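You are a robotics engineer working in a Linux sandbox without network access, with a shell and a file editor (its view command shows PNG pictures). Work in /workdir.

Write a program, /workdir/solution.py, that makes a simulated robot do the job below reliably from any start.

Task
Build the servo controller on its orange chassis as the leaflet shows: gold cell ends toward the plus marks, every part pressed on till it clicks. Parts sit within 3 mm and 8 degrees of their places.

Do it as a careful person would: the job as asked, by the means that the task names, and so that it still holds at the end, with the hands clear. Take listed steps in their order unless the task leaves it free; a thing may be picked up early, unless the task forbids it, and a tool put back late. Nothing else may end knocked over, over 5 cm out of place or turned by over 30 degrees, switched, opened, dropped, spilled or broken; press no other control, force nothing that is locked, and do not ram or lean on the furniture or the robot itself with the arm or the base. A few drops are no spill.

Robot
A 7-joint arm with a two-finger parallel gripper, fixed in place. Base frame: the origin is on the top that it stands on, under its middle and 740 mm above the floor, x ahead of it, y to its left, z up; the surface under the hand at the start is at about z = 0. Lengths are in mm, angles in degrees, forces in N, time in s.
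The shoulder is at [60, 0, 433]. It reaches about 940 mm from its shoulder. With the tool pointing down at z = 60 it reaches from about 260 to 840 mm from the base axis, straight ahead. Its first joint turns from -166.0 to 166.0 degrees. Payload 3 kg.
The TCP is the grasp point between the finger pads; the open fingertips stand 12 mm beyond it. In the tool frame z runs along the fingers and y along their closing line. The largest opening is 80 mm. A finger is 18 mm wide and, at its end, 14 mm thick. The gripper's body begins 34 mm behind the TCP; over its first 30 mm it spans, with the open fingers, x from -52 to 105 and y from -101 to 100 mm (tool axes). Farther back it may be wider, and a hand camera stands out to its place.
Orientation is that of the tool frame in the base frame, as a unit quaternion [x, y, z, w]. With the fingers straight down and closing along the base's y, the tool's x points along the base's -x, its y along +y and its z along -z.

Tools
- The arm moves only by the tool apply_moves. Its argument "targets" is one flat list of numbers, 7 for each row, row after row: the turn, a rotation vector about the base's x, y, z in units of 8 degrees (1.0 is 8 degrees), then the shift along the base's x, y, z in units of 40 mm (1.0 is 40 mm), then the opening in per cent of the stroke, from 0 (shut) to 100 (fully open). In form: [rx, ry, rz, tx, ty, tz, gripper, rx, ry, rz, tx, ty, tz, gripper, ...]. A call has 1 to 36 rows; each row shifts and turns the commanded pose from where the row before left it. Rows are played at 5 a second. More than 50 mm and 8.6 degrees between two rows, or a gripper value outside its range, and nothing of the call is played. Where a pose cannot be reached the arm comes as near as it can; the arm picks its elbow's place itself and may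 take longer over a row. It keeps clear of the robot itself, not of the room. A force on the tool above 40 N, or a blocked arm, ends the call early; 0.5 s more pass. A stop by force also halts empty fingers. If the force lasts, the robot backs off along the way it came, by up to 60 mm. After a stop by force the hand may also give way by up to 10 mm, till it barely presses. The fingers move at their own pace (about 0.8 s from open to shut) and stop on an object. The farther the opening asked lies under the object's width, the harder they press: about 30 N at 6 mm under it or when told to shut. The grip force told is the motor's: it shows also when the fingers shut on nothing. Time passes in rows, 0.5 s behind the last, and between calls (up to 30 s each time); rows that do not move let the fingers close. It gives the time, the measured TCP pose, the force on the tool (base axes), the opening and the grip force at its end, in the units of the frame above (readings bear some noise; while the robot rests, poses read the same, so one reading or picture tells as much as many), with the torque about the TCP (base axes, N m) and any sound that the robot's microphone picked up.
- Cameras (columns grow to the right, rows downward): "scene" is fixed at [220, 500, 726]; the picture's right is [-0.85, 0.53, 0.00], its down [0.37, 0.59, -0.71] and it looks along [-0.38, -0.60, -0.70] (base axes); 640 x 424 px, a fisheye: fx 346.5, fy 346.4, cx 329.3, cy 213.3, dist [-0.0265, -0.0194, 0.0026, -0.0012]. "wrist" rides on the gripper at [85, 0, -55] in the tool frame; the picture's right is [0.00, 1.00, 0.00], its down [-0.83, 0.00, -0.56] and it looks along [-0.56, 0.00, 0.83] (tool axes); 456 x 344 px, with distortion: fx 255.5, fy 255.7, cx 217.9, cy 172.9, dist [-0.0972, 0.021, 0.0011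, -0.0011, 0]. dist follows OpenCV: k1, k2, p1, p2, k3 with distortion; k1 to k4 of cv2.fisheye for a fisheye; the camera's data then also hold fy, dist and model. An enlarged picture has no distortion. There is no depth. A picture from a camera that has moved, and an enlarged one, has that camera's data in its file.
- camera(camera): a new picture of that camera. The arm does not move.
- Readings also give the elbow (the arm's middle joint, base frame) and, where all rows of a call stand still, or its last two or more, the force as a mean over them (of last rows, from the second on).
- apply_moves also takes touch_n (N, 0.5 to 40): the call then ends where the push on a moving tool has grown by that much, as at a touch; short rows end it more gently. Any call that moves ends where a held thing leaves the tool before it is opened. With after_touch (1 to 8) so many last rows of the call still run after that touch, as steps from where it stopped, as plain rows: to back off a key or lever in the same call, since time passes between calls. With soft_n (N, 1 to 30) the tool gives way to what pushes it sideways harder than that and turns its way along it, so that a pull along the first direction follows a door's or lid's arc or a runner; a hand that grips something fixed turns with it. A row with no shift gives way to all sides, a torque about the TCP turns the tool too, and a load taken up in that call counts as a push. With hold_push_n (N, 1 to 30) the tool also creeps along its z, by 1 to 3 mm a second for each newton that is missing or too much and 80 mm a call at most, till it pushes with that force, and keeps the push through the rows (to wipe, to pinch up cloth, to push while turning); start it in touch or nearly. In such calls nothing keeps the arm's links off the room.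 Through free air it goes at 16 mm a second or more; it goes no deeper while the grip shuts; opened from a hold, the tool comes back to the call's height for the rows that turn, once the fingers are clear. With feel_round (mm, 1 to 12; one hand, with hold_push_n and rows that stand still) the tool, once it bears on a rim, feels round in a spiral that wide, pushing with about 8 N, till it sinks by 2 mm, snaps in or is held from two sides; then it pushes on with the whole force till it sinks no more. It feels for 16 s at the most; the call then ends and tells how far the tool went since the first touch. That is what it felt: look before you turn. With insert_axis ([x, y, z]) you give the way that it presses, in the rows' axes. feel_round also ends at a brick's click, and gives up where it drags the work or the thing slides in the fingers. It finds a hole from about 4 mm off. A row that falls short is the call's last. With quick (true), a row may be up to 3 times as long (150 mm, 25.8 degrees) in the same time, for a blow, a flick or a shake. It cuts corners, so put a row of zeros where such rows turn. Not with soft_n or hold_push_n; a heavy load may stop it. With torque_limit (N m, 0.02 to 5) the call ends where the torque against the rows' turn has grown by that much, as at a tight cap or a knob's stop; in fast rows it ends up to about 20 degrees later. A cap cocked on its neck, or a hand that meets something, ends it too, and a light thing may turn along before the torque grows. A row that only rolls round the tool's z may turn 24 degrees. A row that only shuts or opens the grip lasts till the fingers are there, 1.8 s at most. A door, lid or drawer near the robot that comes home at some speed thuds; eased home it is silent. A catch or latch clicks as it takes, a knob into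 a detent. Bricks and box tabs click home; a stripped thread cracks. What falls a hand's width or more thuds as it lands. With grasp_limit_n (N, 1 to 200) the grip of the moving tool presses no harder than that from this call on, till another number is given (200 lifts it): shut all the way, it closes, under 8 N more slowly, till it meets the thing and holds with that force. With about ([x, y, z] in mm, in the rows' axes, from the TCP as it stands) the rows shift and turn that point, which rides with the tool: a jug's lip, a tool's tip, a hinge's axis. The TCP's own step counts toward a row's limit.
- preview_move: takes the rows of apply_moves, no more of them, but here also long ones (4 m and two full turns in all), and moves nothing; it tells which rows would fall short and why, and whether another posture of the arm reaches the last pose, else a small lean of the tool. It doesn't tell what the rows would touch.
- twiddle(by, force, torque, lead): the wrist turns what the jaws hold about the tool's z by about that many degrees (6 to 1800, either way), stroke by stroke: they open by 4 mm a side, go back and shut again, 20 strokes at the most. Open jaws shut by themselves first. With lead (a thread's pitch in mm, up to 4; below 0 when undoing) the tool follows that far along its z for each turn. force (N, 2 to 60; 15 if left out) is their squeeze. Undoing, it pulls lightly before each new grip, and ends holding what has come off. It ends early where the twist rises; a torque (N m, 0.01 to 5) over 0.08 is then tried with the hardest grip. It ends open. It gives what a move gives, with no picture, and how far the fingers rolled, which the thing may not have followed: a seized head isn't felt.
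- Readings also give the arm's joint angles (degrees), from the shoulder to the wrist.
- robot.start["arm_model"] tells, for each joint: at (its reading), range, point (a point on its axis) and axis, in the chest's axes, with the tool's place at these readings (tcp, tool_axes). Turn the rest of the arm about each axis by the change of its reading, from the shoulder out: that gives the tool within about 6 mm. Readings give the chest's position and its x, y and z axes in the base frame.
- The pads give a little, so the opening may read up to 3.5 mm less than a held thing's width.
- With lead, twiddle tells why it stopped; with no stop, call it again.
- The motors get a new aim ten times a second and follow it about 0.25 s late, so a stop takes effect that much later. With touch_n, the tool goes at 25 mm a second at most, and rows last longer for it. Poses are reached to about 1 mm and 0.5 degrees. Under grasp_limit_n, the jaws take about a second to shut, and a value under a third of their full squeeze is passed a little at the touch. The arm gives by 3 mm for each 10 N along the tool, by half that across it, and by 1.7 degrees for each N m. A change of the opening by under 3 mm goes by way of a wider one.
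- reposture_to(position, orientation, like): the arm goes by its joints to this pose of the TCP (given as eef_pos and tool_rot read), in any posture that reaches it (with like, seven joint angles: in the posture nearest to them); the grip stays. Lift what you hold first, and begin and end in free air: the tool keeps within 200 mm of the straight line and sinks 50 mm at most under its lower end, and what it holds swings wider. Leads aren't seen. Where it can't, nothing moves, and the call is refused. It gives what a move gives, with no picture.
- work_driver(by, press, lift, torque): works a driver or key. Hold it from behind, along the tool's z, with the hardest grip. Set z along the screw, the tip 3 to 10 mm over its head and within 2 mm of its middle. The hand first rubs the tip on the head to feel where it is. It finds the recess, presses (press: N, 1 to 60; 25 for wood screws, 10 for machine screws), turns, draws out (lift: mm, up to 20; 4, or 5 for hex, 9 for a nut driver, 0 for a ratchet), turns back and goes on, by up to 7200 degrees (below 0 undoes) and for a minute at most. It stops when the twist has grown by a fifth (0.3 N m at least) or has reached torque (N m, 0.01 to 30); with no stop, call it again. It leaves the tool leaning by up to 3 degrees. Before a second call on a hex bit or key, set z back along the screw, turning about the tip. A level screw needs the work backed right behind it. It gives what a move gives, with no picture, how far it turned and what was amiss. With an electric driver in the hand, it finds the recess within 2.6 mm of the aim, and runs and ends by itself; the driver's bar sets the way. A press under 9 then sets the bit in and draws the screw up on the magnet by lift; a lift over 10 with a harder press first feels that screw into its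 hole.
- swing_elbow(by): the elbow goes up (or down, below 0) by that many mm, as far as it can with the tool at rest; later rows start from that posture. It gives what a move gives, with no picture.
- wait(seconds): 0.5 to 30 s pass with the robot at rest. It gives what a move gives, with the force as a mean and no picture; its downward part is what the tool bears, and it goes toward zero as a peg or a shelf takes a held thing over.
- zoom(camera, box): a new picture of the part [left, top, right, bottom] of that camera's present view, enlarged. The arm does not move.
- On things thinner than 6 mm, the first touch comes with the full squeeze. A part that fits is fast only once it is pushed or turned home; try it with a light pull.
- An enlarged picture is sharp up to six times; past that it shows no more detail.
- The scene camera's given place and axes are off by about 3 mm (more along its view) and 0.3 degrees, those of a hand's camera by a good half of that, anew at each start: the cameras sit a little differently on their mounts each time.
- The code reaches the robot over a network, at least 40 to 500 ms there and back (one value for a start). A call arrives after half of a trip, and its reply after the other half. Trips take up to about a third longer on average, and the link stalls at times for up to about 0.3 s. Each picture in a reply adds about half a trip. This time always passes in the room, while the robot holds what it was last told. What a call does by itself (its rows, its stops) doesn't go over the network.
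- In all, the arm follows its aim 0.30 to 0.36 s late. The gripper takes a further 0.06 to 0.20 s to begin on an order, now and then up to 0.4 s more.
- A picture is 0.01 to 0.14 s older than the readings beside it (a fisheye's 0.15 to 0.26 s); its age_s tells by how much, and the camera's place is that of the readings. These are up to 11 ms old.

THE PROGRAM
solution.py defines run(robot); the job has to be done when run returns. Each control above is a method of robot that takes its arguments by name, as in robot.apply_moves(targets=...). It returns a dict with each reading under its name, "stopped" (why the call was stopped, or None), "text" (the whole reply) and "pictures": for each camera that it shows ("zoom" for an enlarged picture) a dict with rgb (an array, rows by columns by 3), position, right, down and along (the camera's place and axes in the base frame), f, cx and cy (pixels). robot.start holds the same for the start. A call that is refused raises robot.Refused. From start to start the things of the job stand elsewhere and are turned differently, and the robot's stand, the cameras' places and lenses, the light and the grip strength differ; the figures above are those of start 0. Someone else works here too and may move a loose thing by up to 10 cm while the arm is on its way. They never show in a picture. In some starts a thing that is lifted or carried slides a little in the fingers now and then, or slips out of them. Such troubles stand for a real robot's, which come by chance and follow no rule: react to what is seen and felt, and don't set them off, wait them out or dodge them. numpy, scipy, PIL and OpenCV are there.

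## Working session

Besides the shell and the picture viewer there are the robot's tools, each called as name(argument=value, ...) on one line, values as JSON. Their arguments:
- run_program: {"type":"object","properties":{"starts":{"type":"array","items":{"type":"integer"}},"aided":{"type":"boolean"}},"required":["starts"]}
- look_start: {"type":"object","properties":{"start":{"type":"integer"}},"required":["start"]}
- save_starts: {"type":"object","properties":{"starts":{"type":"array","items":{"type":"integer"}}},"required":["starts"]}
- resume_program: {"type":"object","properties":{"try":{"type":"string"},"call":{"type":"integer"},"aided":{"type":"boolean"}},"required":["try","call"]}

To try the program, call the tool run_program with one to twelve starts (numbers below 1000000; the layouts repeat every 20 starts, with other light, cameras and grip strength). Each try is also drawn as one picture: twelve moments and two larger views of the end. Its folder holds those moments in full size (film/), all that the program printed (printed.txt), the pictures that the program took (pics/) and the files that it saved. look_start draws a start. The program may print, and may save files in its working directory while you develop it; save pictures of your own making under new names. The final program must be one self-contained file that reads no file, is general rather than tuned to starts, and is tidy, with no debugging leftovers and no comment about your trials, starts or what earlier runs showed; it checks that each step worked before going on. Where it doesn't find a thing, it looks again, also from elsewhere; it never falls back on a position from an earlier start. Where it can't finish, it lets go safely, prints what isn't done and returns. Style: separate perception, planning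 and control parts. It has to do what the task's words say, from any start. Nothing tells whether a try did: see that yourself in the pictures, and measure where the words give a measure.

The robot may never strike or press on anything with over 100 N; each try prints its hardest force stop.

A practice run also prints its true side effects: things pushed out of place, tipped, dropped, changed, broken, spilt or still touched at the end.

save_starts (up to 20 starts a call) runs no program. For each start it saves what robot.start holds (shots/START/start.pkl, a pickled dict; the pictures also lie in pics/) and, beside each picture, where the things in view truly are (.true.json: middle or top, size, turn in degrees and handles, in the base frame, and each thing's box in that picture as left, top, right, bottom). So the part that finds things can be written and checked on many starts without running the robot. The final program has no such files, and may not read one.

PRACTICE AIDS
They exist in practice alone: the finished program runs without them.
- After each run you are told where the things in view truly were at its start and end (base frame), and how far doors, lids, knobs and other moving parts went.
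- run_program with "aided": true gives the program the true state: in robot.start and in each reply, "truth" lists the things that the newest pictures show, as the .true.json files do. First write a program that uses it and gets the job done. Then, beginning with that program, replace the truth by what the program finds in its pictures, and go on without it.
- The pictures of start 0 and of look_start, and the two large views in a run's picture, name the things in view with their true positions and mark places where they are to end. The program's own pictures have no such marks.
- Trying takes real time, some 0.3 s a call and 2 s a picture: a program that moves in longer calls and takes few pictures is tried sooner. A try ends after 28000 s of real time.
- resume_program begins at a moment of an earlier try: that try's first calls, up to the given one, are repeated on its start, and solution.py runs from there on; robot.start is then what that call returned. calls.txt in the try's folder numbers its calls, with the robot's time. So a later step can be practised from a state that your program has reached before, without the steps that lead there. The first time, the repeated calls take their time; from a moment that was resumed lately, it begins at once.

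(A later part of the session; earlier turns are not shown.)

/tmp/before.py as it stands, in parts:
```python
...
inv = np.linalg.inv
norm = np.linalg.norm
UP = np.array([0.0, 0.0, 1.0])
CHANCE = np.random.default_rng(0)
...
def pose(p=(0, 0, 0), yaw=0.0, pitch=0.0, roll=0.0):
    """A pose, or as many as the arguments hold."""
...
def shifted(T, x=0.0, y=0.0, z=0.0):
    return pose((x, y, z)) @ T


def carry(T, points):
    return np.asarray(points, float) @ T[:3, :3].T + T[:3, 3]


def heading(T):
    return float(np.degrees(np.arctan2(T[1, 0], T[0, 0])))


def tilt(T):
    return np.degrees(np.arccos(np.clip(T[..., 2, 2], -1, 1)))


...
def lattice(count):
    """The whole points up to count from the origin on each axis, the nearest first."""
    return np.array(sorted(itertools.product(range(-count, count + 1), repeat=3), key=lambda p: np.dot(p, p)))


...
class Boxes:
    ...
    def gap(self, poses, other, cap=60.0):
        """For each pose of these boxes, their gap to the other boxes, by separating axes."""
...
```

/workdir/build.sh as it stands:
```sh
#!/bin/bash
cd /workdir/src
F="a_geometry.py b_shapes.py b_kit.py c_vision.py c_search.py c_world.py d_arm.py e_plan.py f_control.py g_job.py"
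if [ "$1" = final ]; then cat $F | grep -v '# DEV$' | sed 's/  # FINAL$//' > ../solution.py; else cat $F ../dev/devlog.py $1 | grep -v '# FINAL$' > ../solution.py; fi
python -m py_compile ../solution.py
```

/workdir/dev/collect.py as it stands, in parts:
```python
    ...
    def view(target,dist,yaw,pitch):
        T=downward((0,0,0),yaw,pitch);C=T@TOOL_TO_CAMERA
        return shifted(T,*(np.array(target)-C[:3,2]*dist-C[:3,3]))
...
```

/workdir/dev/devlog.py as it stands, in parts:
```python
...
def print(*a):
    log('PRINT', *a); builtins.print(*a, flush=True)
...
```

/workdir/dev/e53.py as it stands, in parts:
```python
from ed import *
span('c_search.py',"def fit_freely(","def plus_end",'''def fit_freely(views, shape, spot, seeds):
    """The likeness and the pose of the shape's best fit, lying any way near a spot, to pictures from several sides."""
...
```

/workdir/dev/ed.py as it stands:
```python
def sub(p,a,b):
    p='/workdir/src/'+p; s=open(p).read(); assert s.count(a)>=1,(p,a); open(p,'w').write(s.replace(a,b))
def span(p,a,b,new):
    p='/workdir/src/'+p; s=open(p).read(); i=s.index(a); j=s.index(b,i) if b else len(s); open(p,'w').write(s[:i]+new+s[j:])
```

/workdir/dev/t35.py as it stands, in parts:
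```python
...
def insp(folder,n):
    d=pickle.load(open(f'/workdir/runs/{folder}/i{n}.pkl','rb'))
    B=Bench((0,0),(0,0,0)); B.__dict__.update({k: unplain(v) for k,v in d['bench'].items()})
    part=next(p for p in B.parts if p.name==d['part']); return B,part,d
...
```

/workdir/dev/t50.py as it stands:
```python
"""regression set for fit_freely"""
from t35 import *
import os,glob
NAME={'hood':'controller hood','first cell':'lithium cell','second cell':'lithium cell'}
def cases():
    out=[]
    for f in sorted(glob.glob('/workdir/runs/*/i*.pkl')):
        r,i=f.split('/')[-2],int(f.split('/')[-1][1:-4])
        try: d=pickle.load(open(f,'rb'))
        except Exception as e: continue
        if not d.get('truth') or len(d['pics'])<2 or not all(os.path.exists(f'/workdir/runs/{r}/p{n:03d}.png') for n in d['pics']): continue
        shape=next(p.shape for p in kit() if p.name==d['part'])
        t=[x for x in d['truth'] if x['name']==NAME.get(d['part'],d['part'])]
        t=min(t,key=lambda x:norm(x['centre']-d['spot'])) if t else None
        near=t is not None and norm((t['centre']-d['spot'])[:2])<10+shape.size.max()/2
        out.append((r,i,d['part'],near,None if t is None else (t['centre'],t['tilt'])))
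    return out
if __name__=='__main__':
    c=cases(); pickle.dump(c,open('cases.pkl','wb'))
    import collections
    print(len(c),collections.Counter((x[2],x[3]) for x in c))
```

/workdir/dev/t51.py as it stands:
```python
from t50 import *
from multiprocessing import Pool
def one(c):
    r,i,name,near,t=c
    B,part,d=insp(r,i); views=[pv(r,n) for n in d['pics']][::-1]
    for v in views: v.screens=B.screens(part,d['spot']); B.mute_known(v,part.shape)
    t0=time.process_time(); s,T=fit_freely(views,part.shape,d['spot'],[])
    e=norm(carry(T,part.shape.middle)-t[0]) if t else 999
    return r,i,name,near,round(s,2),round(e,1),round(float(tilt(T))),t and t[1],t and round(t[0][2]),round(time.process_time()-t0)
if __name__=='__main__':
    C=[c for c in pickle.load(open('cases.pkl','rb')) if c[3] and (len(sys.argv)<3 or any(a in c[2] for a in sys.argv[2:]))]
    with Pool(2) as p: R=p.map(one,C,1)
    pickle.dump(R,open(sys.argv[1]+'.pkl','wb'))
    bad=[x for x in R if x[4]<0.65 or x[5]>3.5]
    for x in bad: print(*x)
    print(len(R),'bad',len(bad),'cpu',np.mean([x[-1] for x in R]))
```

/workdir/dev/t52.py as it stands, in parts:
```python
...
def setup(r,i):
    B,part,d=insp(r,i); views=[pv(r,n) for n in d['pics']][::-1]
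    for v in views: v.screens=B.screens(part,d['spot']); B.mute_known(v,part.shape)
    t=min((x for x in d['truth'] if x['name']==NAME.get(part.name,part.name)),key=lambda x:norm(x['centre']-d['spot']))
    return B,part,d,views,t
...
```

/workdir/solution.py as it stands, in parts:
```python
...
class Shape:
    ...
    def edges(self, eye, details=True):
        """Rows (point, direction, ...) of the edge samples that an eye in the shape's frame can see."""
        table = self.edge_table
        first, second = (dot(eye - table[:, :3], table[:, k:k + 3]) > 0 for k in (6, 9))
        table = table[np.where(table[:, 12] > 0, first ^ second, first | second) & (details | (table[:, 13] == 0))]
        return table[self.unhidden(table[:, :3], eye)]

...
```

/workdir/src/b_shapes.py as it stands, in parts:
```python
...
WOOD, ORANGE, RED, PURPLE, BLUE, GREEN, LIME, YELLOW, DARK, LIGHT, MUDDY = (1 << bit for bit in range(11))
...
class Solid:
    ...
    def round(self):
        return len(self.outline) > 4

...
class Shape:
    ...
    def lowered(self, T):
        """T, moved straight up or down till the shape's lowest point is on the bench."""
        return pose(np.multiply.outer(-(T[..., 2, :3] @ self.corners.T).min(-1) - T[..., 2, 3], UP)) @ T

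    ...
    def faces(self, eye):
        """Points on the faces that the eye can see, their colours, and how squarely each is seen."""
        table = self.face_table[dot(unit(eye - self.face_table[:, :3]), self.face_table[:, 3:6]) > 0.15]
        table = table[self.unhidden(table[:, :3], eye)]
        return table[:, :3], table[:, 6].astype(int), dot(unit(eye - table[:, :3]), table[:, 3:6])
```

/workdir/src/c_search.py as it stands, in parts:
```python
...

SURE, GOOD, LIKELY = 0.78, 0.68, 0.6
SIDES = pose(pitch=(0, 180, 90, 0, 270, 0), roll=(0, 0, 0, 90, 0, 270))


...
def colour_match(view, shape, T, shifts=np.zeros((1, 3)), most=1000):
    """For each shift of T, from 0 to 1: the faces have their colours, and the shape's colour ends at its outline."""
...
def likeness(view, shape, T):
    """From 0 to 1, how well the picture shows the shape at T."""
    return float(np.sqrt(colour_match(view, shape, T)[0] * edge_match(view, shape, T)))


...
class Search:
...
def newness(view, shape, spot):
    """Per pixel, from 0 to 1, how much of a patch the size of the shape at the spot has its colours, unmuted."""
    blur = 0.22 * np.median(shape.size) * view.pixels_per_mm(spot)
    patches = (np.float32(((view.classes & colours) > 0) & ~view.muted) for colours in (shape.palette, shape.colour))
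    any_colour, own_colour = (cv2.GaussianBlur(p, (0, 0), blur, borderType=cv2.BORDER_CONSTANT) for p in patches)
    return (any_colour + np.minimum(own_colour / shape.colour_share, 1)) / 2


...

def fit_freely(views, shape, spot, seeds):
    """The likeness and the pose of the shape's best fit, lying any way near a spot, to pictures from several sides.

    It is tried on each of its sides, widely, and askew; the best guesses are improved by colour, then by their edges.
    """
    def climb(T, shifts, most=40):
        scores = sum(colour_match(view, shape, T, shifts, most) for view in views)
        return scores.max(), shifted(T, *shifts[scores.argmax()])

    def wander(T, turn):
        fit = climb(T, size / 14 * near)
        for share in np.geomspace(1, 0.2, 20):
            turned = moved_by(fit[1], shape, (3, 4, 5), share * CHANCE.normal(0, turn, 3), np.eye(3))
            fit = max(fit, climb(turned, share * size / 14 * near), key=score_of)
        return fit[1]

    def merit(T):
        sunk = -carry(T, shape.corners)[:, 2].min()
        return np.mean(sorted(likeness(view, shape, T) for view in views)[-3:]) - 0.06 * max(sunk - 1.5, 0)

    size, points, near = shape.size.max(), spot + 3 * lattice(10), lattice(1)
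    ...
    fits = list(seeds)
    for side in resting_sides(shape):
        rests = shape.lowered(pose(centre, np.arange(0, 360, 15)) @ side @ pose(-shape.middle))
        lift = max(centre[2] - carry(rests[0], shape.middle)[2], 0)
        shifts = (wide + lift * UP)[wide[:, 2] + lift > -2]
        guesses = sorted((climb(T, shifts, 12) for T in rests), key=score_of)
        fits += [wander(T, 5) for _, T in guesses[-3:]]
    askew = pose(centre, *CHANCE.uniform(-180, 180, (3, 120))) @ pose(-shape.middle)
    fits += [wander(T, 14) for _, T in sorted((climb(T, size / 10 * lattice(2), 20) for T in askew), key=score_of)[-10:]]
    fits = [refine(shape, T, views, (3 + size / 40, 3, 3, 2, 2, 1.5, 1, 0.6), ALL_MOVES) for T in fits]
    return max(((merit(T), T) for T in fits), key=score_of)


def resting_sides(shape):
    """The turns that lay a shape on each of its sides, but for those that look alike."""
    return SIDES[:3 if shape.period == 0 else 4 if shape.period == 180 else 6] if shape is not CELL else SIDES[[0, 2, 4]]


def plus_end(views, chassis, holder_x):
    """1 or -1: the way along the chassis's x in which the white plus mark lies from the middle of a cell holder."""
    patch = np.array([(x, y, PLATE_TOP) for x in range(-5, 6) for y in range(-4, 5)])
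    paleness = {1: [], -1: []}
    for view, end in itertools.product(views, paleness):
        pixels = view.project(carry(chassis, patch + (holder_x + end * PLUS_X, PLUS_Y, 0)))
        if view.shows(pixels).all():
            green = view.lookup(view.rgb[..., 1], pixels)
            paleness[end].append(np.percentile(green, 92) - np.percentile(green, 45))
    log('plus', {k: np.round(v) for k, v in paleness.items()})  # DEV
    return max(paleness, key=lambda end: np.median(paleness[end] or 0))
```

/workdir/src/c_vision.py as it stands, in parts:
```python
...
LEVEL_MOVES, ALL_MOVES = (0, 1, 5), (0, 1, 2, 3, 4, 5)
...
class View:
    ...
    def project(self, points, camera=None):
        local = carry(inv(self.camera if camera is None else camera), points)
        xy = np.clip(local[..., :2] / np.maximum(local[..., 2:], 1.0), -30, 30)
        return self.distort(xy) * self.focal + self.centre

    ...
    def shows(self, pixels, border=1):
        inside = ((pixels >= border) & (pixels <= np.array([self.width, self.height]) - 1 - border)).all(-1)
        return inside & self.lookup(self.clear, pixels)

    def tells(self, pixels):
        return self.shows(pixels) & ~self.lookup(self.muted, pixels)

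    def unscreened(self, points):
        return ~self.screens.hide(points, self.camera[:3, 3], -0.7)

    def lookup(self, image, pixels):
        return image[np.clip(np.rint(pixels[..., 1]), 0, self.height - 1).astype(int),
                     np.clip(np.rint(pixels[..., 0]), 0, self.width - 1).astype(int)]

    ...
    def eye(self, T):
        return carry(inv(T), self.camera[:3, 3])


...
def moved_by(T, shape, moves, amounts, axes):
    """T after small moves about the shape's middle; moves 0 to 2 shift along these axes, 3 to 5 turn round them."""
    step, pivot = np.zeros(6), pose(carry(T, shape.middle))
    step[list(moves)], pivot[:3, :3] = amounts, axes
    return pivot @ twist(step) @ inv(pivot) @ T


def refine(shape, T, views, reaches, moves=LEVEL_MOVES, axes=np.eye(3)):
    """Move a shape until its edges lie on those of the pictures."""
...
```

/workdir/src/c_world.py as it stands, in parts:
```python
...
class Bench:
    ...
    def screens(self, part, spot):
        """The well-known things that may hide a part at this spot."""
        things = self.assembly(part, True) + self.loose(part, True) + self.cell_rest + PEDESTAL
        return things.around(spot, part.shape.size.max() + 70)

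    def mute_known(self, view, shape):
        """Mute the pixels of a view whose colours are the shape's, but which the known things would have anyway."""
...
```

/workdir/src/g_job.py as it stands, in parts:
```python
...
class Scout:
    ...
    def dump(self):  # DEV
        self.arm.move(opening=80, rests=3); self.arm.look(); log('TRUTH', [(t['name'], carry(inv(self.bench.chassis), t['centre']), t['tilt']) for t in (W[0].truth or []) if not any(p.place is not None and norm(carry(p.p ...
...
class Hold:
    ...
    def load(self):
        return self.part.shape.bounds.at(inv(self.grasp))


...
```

```bash
cd /workdir/dev; export OMP_NUM_THREADS=1; export PYTHONPATH=.:$PYTHONPATH; cat > t53.py <<'E'
from t52 import *
for r,i in (('043_start75',105),('044_start88',66),('039_start52',78),('039_start52',1121)):
    B,part,d,views,t=setup(r,i); shape=part.shape; spot=d['spot']; size=shape.size.max()
    points=spot+3*lattice(10); points = points[points[:, 2] > shape.size.min() / 2 - 2]
    centre = points[sum(view.lookup(newness(view, shape, spot), view.project(points)) for view in views).argmax()]
    def climb(T, shifts, most=40):
        scores = sum(colour_match(view, shape, T, shifts, most) for view in views)
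        return scores.max(), shifted(T, *shifts[scores.argmax()])
    wide = (3 + size / 22) * lattice(4)
    TT=pose(t['centre'],t['yaw'])@pose(-shape.middle)
    print(r,i,t['yaw'],'true',[round(climb(TT,np.zeros((1,3)),m)[0],2) for m in (12,40,1000)])
    for side in resting_sides(shape):
        rests = shape.lowered(pose(centre, np.arange(0, 360, 15)) @ side @ pose(-shape.middle))
        lift = max(centre[2] - carry(rests[0], shape.middle)[2], 0)
        shifts = (wide + lift * UP)[wide[:, 2] + lift > -2]
        g = sorted((climb(T, shifts, 12) for T in rests), key=score_of)[-3:]
        print('  ',round(tilt(side)),[(round(float(s),2),(carry(T,shape.middle)-t['centre']).round().tolist(),round(heading(T))) for s,T in g])
E
python t53.py
```

```text
043_start75 105 -85.0 true [np.float64(2.5), np.float64(2.53), np.float64(2.5)]
   0 [(2.5, [-8.0, 22.0, -9.0], -75), (2.53, [-26.0, 22.0, -9.0], 0), (2.6, [-26.0, 22.0, -13.0], 15)]
   180 [(1.3, [1.0, -0.0, -9.0], 105), (1.44, [10.0, -4.0, -4.0], -165), (1.72, [1.0, -0.0, -9.0], 90)]
   90 [(2.63, [-4.0, 9.0, -18.0], 120), (2.88, [-8.0, 9.0, -13.0], 90), (3.01, [-8.0, 9.0, -13.0], 105)]
   90 [(2.38, [-17.0, 9.0, -9.0], -165), (2.44, [-22.0, 9.0, -13.0], 165), (2.55, [-26.0, 9.0, -13.0], 180)]
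044_start88 66 -95.0 true [np.float64(3.08), np.float64(3.24), np.float64(3.24)]
   0 [(2.08, [-43.0, -28.0, -2.0], -165), (2.23, [-43.0, 13.0, 8.0], 180), (2.38, [-43.0, 3.0, 8.0], 150)]
   180 [(1.32, [8.0, -18.0, -22.0], 45), (1.33, [-2.0, -38.0, -22.0], -75), (1.33, [-2.0, 3.0, -22.0], -90)]
   90 [(1.29, [8.0, -7.0, 26.0], 60), (1.35, [-2.0, 3.0, 26.0], -90), (1.36, [8.0, -18.0, 26.0], 30)]
   90 [(1.81, [18.0, -38.0, -22.0], 105), (1.81, [-23.0, 3.0, -12.0], -75), (1.91, [-2.0, -48.0, -12.0], 45)]
   90 [(1.85, [-2.0, -28.0, 46.0], -45), (1.86, [8.0, -18.0, 26.0], 30), (1.87, [-2.0, -7.0, 36.0], 90)]
   90 [(1.81, [29.0, -18.0, -22.0], -135), (1.88, [18.0, -38.0, -22.0], -75), (1.93, [8.0, 3.0, -22.0], -90)]
039_start52 78 -135.0 true [np.float64(3.17), np.float64(3.32), np.float64(3.3)]
   0 [(2.08, [-12.0, 71.0, 7.0], 150), (2.28, [-2.0, 71.0, -3.0], 120), (2.41, [-12.0, 60.0, -3.0], 135)]
   180 [(1.56, [19.0, -1.0, -13.0], 30), (1.69, [-2.0, -1.0, -24.0], -135), (1.7, [9.0, -11.0, -13.0], -150)]
   90 [(1.16, [-2.0, 9.0, 28.0], -165), (1.17, [9.0, 30.0, 28.0], 105), (1.2, [-2.0, 30.0, 28.0], 135)]
   90 [(1.96, [19.0, -11.0, -24.0], 60), (1.96, [-2.0, 19.0, -24.0], -120), (2.16, [9.0, 19.0, -3.0], -135)]
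   90 [(1.73, [-12.0, -1.0, 28.0], -165), (1.75, [9.0, 9.0, 38.0], 45), (1.77, [-2.0, 9.0, 28.0], 60)]
   90 [(2.02, [9.0, -11.0, -23.0], -150), (2.07, [-12.0, 19.0, -24.0], 45), (2.38, [-12.0, 9.0, -24.0], 30)]
039_start52 1121 -135.0 true [np.float64(3.23), np.float64(3.2), np.float64(3.36)]
   0 [(2.66, [-71.0, -40.0, 1.0], 75), (2.66, [-71.0, -40.0, 1.0], 90), (2.66, [-59.0, -52.0, -11.0], 120)]
   180 [(2.49, [-10.0, -52.0, -11.0], -90), (2.63, [-22.0, -28.0, -11.0], -150), (2.81, [-10.0, -16.0, -11.0], -135)]
   90 [(2.0, [-46.0, 9.0, 105.0], 135), (2.09, [-46.0, -3.0, 105.0], 150), (2.11, [-59.0, -16.0, 93.0], 180)]
   90 [(2.41, [-59.0, -16.0, 41.0], 135), (2.42, [-71.0, -28.0, 53.0], 150), (2.43, [-10.0, 21.0, 16.0], 45)]
   90 [(2.07, [-22.0, -28.0, 56.0], 105), (2.17, [-46.0, -16.0, 68.0], -45), (2.17, [-10.0, -40.0, 81.0], 0)]
   90 [(2.63, [-59.0, 9.0, 16.0], 45), (2.68, [-10.0, -3.0, 16.0], 15), (2.83, [-71.0, -16.0, 16.0], 60)]
```

```bash
cd /workdir/dev; export OMP_NUM_THREADS=1; export PYTHONPATH=.:$PYTHONPATH; python - <<'E'
from ed import *
sub('c_search.py','def fit_freely(','''def evidence(view, shape, T, shifts, most):
    """For each shift of T, the area of its faces that lies on new patches of their colours, less that on other colours."""
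    points, colours, squareness = shape.faces(view.eye(T))
    points, colours, areas = carry(T, points[:most]), colours[:most], squareness[:most] * max(len(points) / most, 1)
    pixels = view.project(points + shifts[:, None])
    agreeing = view.lookup(view.classes, pixels) & colours
    votes = np.where(agreeing == 0, -0.7, ((agreeing & ~WOOD) > 0) * np.where(view.tells(pixels), 1, 0.15))
    return (votes * view.shows(pixels)) @ (areas * view.unscreened(points))


def fit_freely(''')
sub('c_search.py','''    def climb(T, shifts, most=40):
        scores = sum(colour_match(view, shape, T, shifts, most) for view in views)
''','''    def climb(T, shifts, most=150):
        scores = sum(evidence(view, shape, T, shifts, most) for view in views)
''')
sub('c_search.py','climb(T, shifts, 12)','climb(T, shifts, 40)')
sub('c_search.py','lattice(2), 20)','lattice(2), 60)')
E
sed -i 's/sum(colour_match(view/sum(evidence(view/; s/shifts, 12/shifts, 40/; s/(12,40,1000)/(40,150,1000)/' t53.py; python t53.py
```

```text
043_start75 105 -85.0 true [np.float64(96.35), np.float64(83.73), np.float64(83.73)]
   0 [(74.54, [1.0, -0.0, 0.0], -75), (79.11, [1.0, -0.0, 0.0], 90), (95.68, [1.0, -0.0, 5.0], -90)]
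   180 [(-22.48, [5.0, -13.0, -13.0], 15), (-21.48, [5.0, -13.0, -13.0], 0), (-20.29, [5.0, -9.0, -9.0], -15)]
   90 [(9.83, [1.0, -9.0, 9.0], 75), (18.36, [-8.0, 9.0, -13.0], 105), (21.15, [5.0, -4.0, -9.0], 90)]
   90 [(5.25, [1.0, -4.0, 0.0], 90), (5.64, [5.0, -4.0, -13.0], 180), (11.04, [-4.0, -4.0, 5.0], 120)]
044_start88 66 -95.0 true [np.float64(734.3), np.float64(742.61), np.float64(743.3)]
   0 [(255.04, [-43.0, 13.0, 8.0], -135), (278.29, [-43.0, 13.0, 19.0], 135), (320.51, [-43.0, 3.0, 8.0], 150)]
   180 [(-176.13, [8.0, -38.0, -22.0], 75), (-173.33, [8.0, -18.0, -12.0], 90), (-163.74, [-2.0, 3.0, -22.0], -90)]
   90 [(28.12, [-23.0, 3.0, 26.0], 150), (40.49, [-23.0, 13.0, 26.0], 165), (51.67, [-23.0, 13.0, 26.0], 135)]
   90 [(96.52, [-23.0, 13.0, -12.0], -75), (105.75, [18.0, 3.0, -22.0], 105), (117.56, [8.0, 3.0, -22.0], 90)]
   90 [(23.14, [-2.0, 13.0, 36.0], 105), (63.75, [-12.0, 13.0, 26.0], 120), (83.73, [-12.0, 13.0, 26.0], 135)]
   90 [(116.65, [-23.0, 13.0, -22.0], 90), (150.04, [18.0, -7.0, -22.0], -105), (183.25, [8.0, 3.0, -22.0], -90)]
039_start52 78 -135.0 true [np.float64(794.01), np.float64(778.39), np.float64(778.31)]
   0 [(218.89, [-12.0, 60.0, -3.0], 105), (284.3, [-2.0, 71.0, -3.0], 120), (290.01, [-12.0, 60.0, -3.0], 135)]
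   180 [(-113.31, [-2.0, -1.0, -24.0], -135), (-109.23, [-2.0, -1.0, -24.0], 45), (-68.33, [9.0, -11.0, -13.0], 30)]
   90 [(-41.61, [19.0, 9.0, 28.0], -120), (-39.35, [9.0, 30.0, 28.0], 180), (-32.48, [39.0, 60.0, 28.0], 60)]
   90 [(103.11, [-12.0, 19.0, -24.0], -135), (108.57, [-2.0, -11.0, -24.0], 45), (149.19, [19.0, -11.0, -24.0], 60)]
   90 [(-4.14, [60.0, 19.0, 28.0], -45), (1.56, [29.0, 9.0, 28.0], -30), (9.05, [9.0, 19.0, 28.0], 60)]
   90 [(113.43, [-12.0, 19.0, -24.0], 45), (143.38, [9.0, -11.0, -13.0], -135), (185.32, [19.0, -11.0, -13.0], -150)]
039_start52 1121 -135.0 true [np.float64(903.62), np.float64(998.89), np.float64(1063.94)]
   0 [(836.89, [-10.0, -3.0, -11.0], 45), (859.64, [-34.0, -28.0, -11.0], -135), (928.44, [-10.0, 9.0, 1.0], -150)]
   180 [(693.25, [-10.0, -16.0, -11.0], -135), (714.52, [-10.0, -3.0, -11.0], -150), (715.42, [-10.0, -16.0, -11.0], -105)]
   90 [(-39.04, [-59.0, 21.0, 56.0], 150), (-34.32, [-22.0, 9.0, 56.0], -165), (-8.07, [-22.0, -40.0, 56.0], 180)]
   90 [(357.72, [-10.0, 9.0, 28.0], 45), (357.92, [-10.0, -3.0, 16.0], 30), (383.01, [-10.0, 9.0, 16.0], -150)]
   90 [(133.15, [-10.0, -52.0, 56.0], -30), (137.42, [-10.0, -16.0, 56.0], -75), (141.48, [-10.0, -40.0, 56.0], -45)]
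   90 [(394.07, [-10.0, -16.0, 16.0], -165), (410.44, [-10.0, -16.0, 16.0], 60), (427.47, [-10.0, -52.0, 16.0], -150)]
```

```bash
cd /workdir/dev; export OMP_NUM_THREADS=1; export PYTHONPATH=.:$PYTHONPATH; python - <<'E'
from ed import *
sub('c_search.py','@ (areas * view.unscreened(points))','@ areas')
E
python t53.py | grep -A1 true; time python t51.py v2
```

```text
043_start75 105 -85.0 true [np.float64(96.35), np.float64(83.73), np.float64(83.73)]
   0 [(75.22, [1.0, -0.0, 0.0], 105), (91.41, [1.0, -0.0, 0.0], -90), (106.98, [1.0, -0.0, 0.0], 90)]
--
044_start88 66 -95.0 true [np.float64(734.3), np.float64(742.61), np.float64(743.3)]
   0 [(510.21, [-2.0, -7.0, -2.0], -90), (523.94, [-2.0, 3.0, -2.0], -105), (645.82, [-2.0, 3.0, -12.0], 90)]
--
039_start52 78 -135.0 true [np.float64(794.01), np.float64(778.39), np.float64(778.31)]
   0 [(366.88, [9.0, -11.0, 7.0], -120), (541.61, [9.0, 9.0, -3.0], 45), (759.33, [-2.0, -1.0, -3.0], -135)]
--
039_start52 1121 -135.0 true [np.float64(903.22), np.float64(999.02), np.float64(1064.17)]
   0 [(852.99, [-34.0, -28.0, -11.0], -135), (864.7, [-10.0, -3.0, -11.0], 45), (936.04, [-10.0, 9.0, 1.0], -150)]
039_start52 1000 buzzer True 0.57 2.1 77 90 8 3
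039_start52 1060 first cell True 0.77 65.3 3 0 9 3
039_start52 1180 knob True 0.36 60.5 86 0 75 3
039_start52 1216 knob True 0.53 57.4 154 0 75 3
041_start64 182 buzzer True 0.62 0.6 178 180 36 3
041_start64 302 buzzer True 0.58 1.9 74 90 8 3
044_start88 928 first cell True 0.31 0.8 68 0 9 3
93 bad 7 cpu 5.064516129032258
real	5m8.306s
user	10m5.562s
sys	0m0.526s
```

```bash
cd /workdir/dev; cat > cmp.py <<'E'
import pickle,sys,numpy as np
A,B=(pickle.load(open(n+'.pkl','rb')) for n in sys.argv[1:3])
A={a[:2]:a for a in A}
for b in B:
    a=A[b[:2]]
    if abs(a[4]-b[4])>0.03 : print(*b[:3],'|',*a[4:7],'|',*b[4:7],'| true tilt',b[7],'z',b[8])
E
python cmp.py base v2
```

```text
039_start52 1000 buzzer | 0.82 0.7 92 | 0.57 2.1 77 | true tilt 90 z 8
039_start52 1060 first cell | 0.71 65.3 176 | 0.77 65.3 3 | true tilt 0 z 9
039_start52 1233 knob | 0.57 16.3 163 | 0.9 0.7 16 | true tilt 17 z 52
039_start52 78 main board | 0.46 24.5 88 | 0.81 1.2 3 | true tilt 2 z 52
041_start64 182 buzzer | 0.58 4.0 5 | 0.62 0.6 178 | true tilt 180 z 36
041_start64 302 buzzer | 0.8 0.4 92 | 0.58 1.9 74 | true tilt 90 z 8
043_start75 105 driver module | 0.45 26.8 93 | 0.78 0.4 0 | true tilt 0 z 30
043_start75 255 driver module | 0.47 14.3 88 | 0.79 0.6 1 | true tilt 0 z 30
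043_start75 409 driver module | 0.42 25.6 87 | 0.83 0.5 1 | true tilt 0 z 30
043_start75 520 driver module | 0.51 15.7 92 | 0.79 0.6 0 | true tilt 0 z 30
043_start75 705 driver module | 0.47 23.1 87 | 0.77 0.4 0 | true tilt 0 z 30
043_start75 849 driver module | 0.45 12.8 60 | 0.76 0.4 1 | true tilt 0 z 30
043_start75 957 driver module | 0.46 17.0 42 | 0.79 0.5 1 | true tilt 0 z 30
044_start88 105 main board | 0.34 56.8 91 | 0.81 0.6 5 | true tilt 4 z 54
044_start88 136 main board | 0.32 30.3 90 | 0.81 0.5 4 | true tilt 4 z 54
044_start88 149 main board | 0.4 29.5 88 | 0.8 0.3 5 | true tilt 4 z 54
044_start88 66 main board | 0.35 27.6 91 | 0.79 0.7 5 | true tilt 4 z 54
044_start88 928 first cell | -0.62 11.6 87 | 0.31 0.8 68 | true tilt 0 z 9
```

```bash
cd /workdir/dev; export OMP_NUM_THREADS=1; export PYTHONPATH=.:$PYTHONPATH; python - <<'E'
from ed import *
span('c_search.py','    wide = (3 + size / 22)','    fits = [refine(shape, T, views, (3 + size / 40','''    wide, square = (3 + size / 22) * lattice(4), []
    for side, sector in itertools.product(resting_sides(shape), range(0, 360, 60)):
        rests = shape.lowered(pose(centre, sector + np.arange(0, 60, 15)) @ side @ pose(-shape.middle))
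        shifts = wide + max(centre[2] - carry(rests[0], shape.middle)[2], 0) * UP
        square.append(max((climb(T, shifts[shifts[:, 2] > -2], 40) for T in rests), key=score_of))
    askew = [climb(T @ pose(-shape.middle), size / 10 * lattice(2), 60)
             for T in pose(centre, *CHANCE.uniform(-180, 180, (3, 120)))]
    fits = seeds + [wander(T, turn) for guesses, turn in ((square, 4), (askew, 14))
                    for _, T in sorted(guesses, key=score_of)[-12:]]
''')
span('c_search.py','def resting_sides(','def plus_end(','')
sub('c_search.py','resting_sides(shape)','SIDES[:{0: 3, 180: 4, 360: 6}[shape.period]]')
sub('c_search.py','SIDES = pose(pitch','''# The turns that lay a shape on each of its sides; for a shape with a shorter period, the last ones add nothing.
SIDES = pose(pitch''')
sub('c_search.py','SURE, GOOD, LIKELY = 0.78, 0.68, 0.6\n','SURE, GOOD, LIKELY = 0.78, 0.68, 0.6\n\n')
E
time python t51.py v3; python cmp.py v2 v3
```

```text
039_start52 1060 first cell True 0.79 65.3 14 0 9 5
039_start52 1180 knob True 0.45 60.8 162 0 75 4
039_start52 1216 knob True 0.5 58.5 152 0 75 3
041_start64 182 buzzer True 0.64 0.6 178 180 36 4
044_start88 136 main board True 0.76 4.8 8 4 54 10
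044_start88 928 first cell True 0.43 0.8 100 0 9 4
93 bad 6 cpu 5.129032258064516
039_start52 1000 buzzer | 0.57 2.1 77 | 0.8 0.7 92 | true tilt 90 z 8
039_start52 1180 knob | 0.36 60.5 86 | 0.45 60.8 162 | true tilt 0 z 75
039_start52 1216 knob | 0.53 57.4 154 | 0.5 58.5 152 | true tilt 0 z 75
041_start64 302 buzzer | 0.58 1.9 74 | 0.79 0.4 92 | true tilt 90 z 8
044_start88 136 main board | 0.81 0.5 4 | 0.76 4.8 8 | true tilt 4 z 54
044_start88 175 main board | 0.66 0.8 5 | 0.78 0.8 5 | true tilt 4 z 54
044_start88 928 first cell | 0.31 0.8 68 | 0.43 0.8 100 | true tilt 0 z 9
real	5m17.418s
user	10m22.423s
sys	0m0.395s
```

```bash
cd /workdir/dev; export OMP_NUM_THREADS=1; export PYTHONPATH=.:$PYTHONPATH; python - <<'E'
from ed import *
sub('c_search.py','''    fits = [refine(shape, T, views, (3 + size / 40, 3, 3, 2, 2, 1.5, 1, 0.6), ALL_MOVES) for T in fits]
    return max(((merit(T), T) for T in fits), key=score_of)
''','''    best = max(map(polish, fits), key=score_of)
    for _ in range(8):
        nudge = CHANCE.normal(size=6) * np.repeat((1 + size / 80, 2 + 100 / size), 3)
        best = max(best, polish(moved_by(best[1], shape, ALL_MOVES, nudge, np.eye(3))), key=score_of)
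    return best
''')
sub('c_search.py','''    def merit(T):
        sunk = -carry(T, shape.corners)[:, 2].min()
        return np.mean(sorted(likeness(view, shape, T) for view in views)[-3:]) - 0.06 * max(sunk - 1.5, 0)
''','''    def polish(T):
        T = refine(shape, T, views, (3 + size / 40, 3, 3, 2, 2, 1.5, 1, 0.6), ALL_MOVES)
        sunk = -carry(T, shape.corners)[:, 2].min()
        return np.mean(sorted(likeness(view, shape, T) for view in views)[-3:]) - 0.06 * max(sunk - 1.5, 0), T
''')
E
cat > t54.py <<'E'
from t50 import *
from multiprocessing import Pool
def one(c):
    r,i,name,near,t=c
    B,part,d=insp(r,i); views=[pv(r,n) for n in d['pics']][::-1]; shape=part.shape
    for v in views: v.screens=B.screens(part,d['spot']); B.mute_known(v,part.shape)
    s,T=fit_freely(views,part.shape,d['spot'],[])
    e=norm(carry(T,part.shape.middle)-t[0]) if t else 999
    ev=sum(evidence(v,shape,T,np.zeros((1,3)),1000)[0] for v in views)/sum(shape.faces(v.eye(T))[2].sum() for v in views)
    return r,i,name,near,round(s,2),round(e,1),round(float(tilt(T))),round(ev,2),round(float(shape.core.gap(T,views[0].screens,10)[0]),1),carry(inv(B.chassis)@T,shape.middle).round()
if __name__=='__main__':
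    C=pickle.load(open('cases.pkl','rb'))
    with Pool(2) as p: R=p.map(one,C,1)
    pickle.dump(R,open('all.pkl','wb'))
E
nohup python t54.py > t54.out 2>&1 &
sleep 570
```

```text
(no output)
```

```bash
cd /workdir/dev; for i in $(seq 57); do pgrep -f t54.py >/dev/null || break; sleep 10; done; cat t54.out; ls -la all.pkl
```

```text
ls: cannot access 'all.pkl': No such file or directory
```

```bash
cd /workdir/dev; for i in $(seq 57); do [ -f all.pkl ] && break; sleep 10; done; cat t54.out; ls -la all.pkl
```

```text
-rw-r--r-- 1 agent agent 70469 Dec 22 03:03 all.pkl
```

```bash
cd /workdir/dev; for i in $(seq 57); do [ -f all.pkl ] && break; sleep 10; done; python - <<'E'
import pickle,numpy as np
R=pickle.load(open('all.pkl','rb'))
T=[x for x in R if x[5]<4]; F=[x for x in R if x[5]>=4]
print(len(T),len(F))
print('true, lowest score'); [print(*x) for x in sorted(T,key=lambda x:x[4])[:10]]
print('true, lowest evidence'); [print(*x) for x in sorted(T,key=lambda x:x[7])[:10]]
print('true, deepest'); [print(*x) for x in sorted(T,key=lambda x:x[8])[:8]]
print('false, highest'); [print(*x) for x in sorted(F,key=lambda x:-x[4])[:22]]
E
```

```text
101 267
true, lowest score
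044_start88 928 first cell True 0.45 0.8 11 0.18 -7.6 [292. -83.   9.]
041_start64 182 buzzer True 0.65 0.6 179 0.23 2.6 [-74. -31.  36.]
043_start76 92 main board True 0.67 1.4 1 0.72 10.0 [-381.   67.   27.]
044_start88 149 main board True 0.69 0.2 5 0.54 1.2 [-36.  52.  54.]
043_start76 101 main board False 0.7 1.6 2 0.76 10.0 [-381.   67.   28.]
043_start75 742 driver module False 0.75 0.4 0 0.36 2.7 [-115.   65.   30.]
043_start75 849 driver module True 0.76 0.4 1 0.31 3.0 [-115.   65.   30.]
043_start75 705 driver module True 0.77 0.4 0 0.37 2.9 [-115.   66.   30.]
043_start75 903 driver module False 0.77 0.4 1 0.4 3.1 [-115.   65.   30.]
040_start57 91 driver module True 0.78 0.4 0 0.54 10.0 [-182.   92.   11.]
true, lowest evidence
044_start88 928 first cell True 0.45 0.8 11 0.18 -7.6 [292. -83.   9.]
041_start64 182 buzzer True 0.65 0.6 179 0.23 2.6 [-74. -31.  36.]
043_start75 957 driver module True 0.79 0.5 1 0.3 3.4 [-115.   65.   30.]
043_start75 849 driver module True 0.76 0.4 1 0.31 3.0 [-115.   65.   30.]
043_start75 509 driver module False 0.79 0.5 0 0.32 2.9 [-115.   65.   30.]
043_start75 646 driver module False 0.79 0.6 0 0.33 3.1 [-115.   65.   30.]
043_start75 255 driver module True 0.79 0.7 1 0.35 3.4 [-115.   65.   30.]
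043_start75 742 driver module False 0.75 0.4 0 0.36 2.7 [-115.   65.   30.]
043_start75 409 driver module True 0.83 0.5 1 0.37 2.8 [-115.   65.   30.]
043_start75 705 driver module True 0.77 0.4 0 0.37 2.9 [-115.   66.   30.]
true, deepest
044_start88 928 first cell True 0.45 0.8 11 0.18 -7.6 [292. -83.   9.]
040_start56 164 fuse True 0.85 1.0 44 0.71 0.9 [15. 24. 45.]
044_start88 149 main board True 0.69 0.2 5 0.54 1.2 [-36.  52.  54.]
044_start88 105 main board True 0.84 0.5 4 0.69 1.8 [-36.  52.  55.]
044_start88 66 main board True 0.79 1.0 4 0.77 1.8 [-37.  52.  54.]
044_start88 175 main board True 0.78 0.8 5 0.69 2.0 [-36.  52.  55.]
044_start88 136 main board True 0.81 0.5 4 0.76 2.2 [-36.  52.  54.]
039_start52 934 terminal block True 0.8 0.5 56 0.84 2.3 [ 29. -13.  40.]
false, highest
039_start52 1409 knob False 0.82 673.9 98 1.0 10.0 [-497.   16.   20.]
039_start52 1060 first cell True 0.77 65.2 11 0.13 -9.9 [ 267. -249.   10.]
043_start75 160 driver module False 0.64 141.3 178 0.05 -9.6 [20. 25. 22.]
043_start75 991 driver module False 0.63 139.2 84 0.04 -15.8 [18. 26. 23.]
043_start75 222 driver module False 0.62 142.9 171 0.13 -11.1 [22. 24. 23.]
043_start75 663 driver module False 0.62 148.7 101 0.2 -7.6 [28. 25. 40.]
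039_start52 1317 knob False 0.61 609.4 90 0.66 10.0 [-432.   18.   24.]
039_start52 1352 knob False 0.61 129.1 119 0.76 10.0 [91. 39. 67.]
043_start75 787 driver module False 0.61 153.1 180 -0.01 -11.1 [33. 27. 26.]
043_start75 983 driver module False 0.61 152.8 74 0.07 -17.4 [32. 23. 25.]
039_start52 1404 knob False 0.6 609.8 90 0.7 10.0 [-431.   17.   19.]
041_start64 221 buzzer False 0.6 138.1 171 0.03 -7.3 [41. 45. 25.]
043_start75 373 driver module False 0.6 83.4 172 0.16 -12.1 [-41.  27.  25.]
039_start52 1216 knob True 0.59 55.3 138 0.01 -4.8 [32. 25. 32.]
039_start52 1393 knob False 0.59 129.6 171 0.69 10.0 [95. 36. 61.]
041_start64 128 buzzer False 0.59 89.2 12 0.05 -7.4 [-29.  45.  24.]
041_start64 137 buzzer False 0.58 88.5 12 0.07 -7.5 [-30.  44.  24.]
043_start75 831 driver module False 0.58 144.2 20 0.03 -14.4 [23. 24. 29.]
041_start64 200 buzzer False 0.56 139.6 166 -0.0 -7.0 [42. 45. 24.]
041_start64 230 buzzer False 0.56 65.4 31 0.18 -6.1 [-46.  27.  31.]
043_start75 382 driver module False 0.56 138.4 173 0.01 -10.7 [17. 23. 24.]
039_start52 1207 knob False 0.55 111.8 170 0.15 -8.7 [-32.  43.  25.]
```

```bash
cd /workdir/dev; export OMP_NUM_THREADS=1; export PYTHONPATH=.:$PYTHONPATH; python - <<'E'
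from ed import *
sub('c_search.py','''        sunk = -carry(T, shape.corners)[:, 2].min()
        return np.mean(sorted(likeness(view, shape, T) for view in views)[-3:]) - 0.06 * max(sunk - 1.5, 0), T
''','''        sunk = -min(carry(T, shape.corners)[:, 2].min() + 1.5, shape.core.gap(T, views[0].screens)[0] + 3.5, 0)
        return np.mean(sorted(likeness(view, shape, T) for view in views)[-3:]) - 0.06 * sunk, T
''')
sub('c_search.py','''    It is tried on each of its sides, widely, and askew; the best guesses are improved by colour, then by their edges.
''','''    It is tried on each of its sides and askew; the best guesses are improved by colour, then by their edges. A fit that
    is sunk in the bench or in a known thing counts for less.
''')
sub('c_search.py','''"""For each shift of T, the area of its faces that lies on new patches of their colours, less that on other colours."""''',
'''"""For each shift of T, the area of the faces that lies on new patches of their colours, less that on others."""''')
E
cd ..; ./build.sh final;  awk 'length>120{print FNR": "length": "$0}' solution.py; sed -n '/^def evidence/,/^def plus_end/p' solution.py; ./build.sh
```

```text
def evidence(view, shape, T, shifts, most):
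    """For each shift of T, the area of the faces that lies on new patches of their colours, less that on others."""
    points, colours, squareness = shape.faces(view.eye(T))
    points, colours, areas = carry(T, points[:most]), colours[:most], squareness[:most] * max(len(points) / most, 1)
    pixels = view.project(points + shifts[:, None])
    agreeing = view.lookup(view.classes, pixels) & colours
    votes = np.where(agreeing == 0, -0.7, ((agreeing & ~WOOD) > 0) * np.where(view.tells(pixels), 1, 0.15))
    return (votes * view.shows(pixels)) @ areas


def fit_freely(views, shape, spot, seeds):
    """The likeness and the pose of the shape's best fit, lying any way near a spot, to pictures from several sides.

    It is tried on each of its sides and askew; the best guesses are improved by colour, then by their edges. A fit that
    is sunk in the bench or in a known thing counts for less.
    """
    def climb(T, shifts, most=150):
        scores = sum(evidence(view, shape, T, shifts, most) for view in views)
        return scores.max(), shifted(T, *shifts[scores.argmax()])

    def wander(T, turn):
        fit = climb(T, size / 14 * near)
        for share in np.geomspace(1, 0.2, 20):
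            turned = moved_by(fit[1], shape, (3, 4, 5), share * CHANCE.normal(0, turn, 3), np.eye(3))
            fit = max(fit, climb(turned, share * size / 14 * near), key=score_of)
        return fit[1]

    def polish(T):
        T = refine(shape, T, views, (3 + size / 40, 3, 3, 2, 2, 1.5, 1, 0.6), ALL_MOVES)
        sunk = -min(carry(T, shape.corners)[:, 2].min() + 1.5, shape.core.gap(T, views[0].screens)[0] + 3.5, 0)
        return np.mean(sorted(likeness(view, shape, T) for view in views)[-3:]) - 0.06 * sunk, T

    size, points, near = shape.size.max(), spot + 3 * lattice(10), lattice(1)
    points = points[points[:, 2] > shape.size.min() / 2 - 2]
    centre = points[sum(view.lookup(newness(view, shape, spot), view.project(points)) for view in views).argmax()]
    wide, square = (3 + size / 22) * lattice(4), []
    for side, sector in itertools.product(SIDES[:{0: 3, 180: 4, 360: 6}[shape.period]], range(0, 360, 60)):
        rests = shape.lowered(pose(centre, sector + np.arange(0, 60, 15)) @ side @ pose(-shape.middle))
        shifts = wide + max(centre[2] - carry(rests[0], shape.middle)[2], 0) * UP
        square.append(max((climb(T, shifts[shifts[:, 2] > -2], 40) for T in rests), key=score_of))
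    askew = [climb(T @ pose(-shape.middle), size / 10 * lattice(2), 60)
             for T in pose(centre, *CHANCE.uniform(-180, 180, (3, 120)))]
    fits = seeds + [wander(T, turn) for guesses, turn in ((square, 4), (askew, 14))
                    for _, T in sorted(guesses, key=score_of)[-12:]]
    best = max(map(polish, fits), key=score_of)
    for _ in range(8):
        nudge = CHANCE.normal(size=6) * np.repeat((1 + size / 80, 2 + 100 / size), 3)
        best = max(best, polish(moved_by(best[1], shape, ALL_MOVES, nudge, np.eye(3))), key=score_of)
    return best


def plus_end(views, chassis, holder_x):
```

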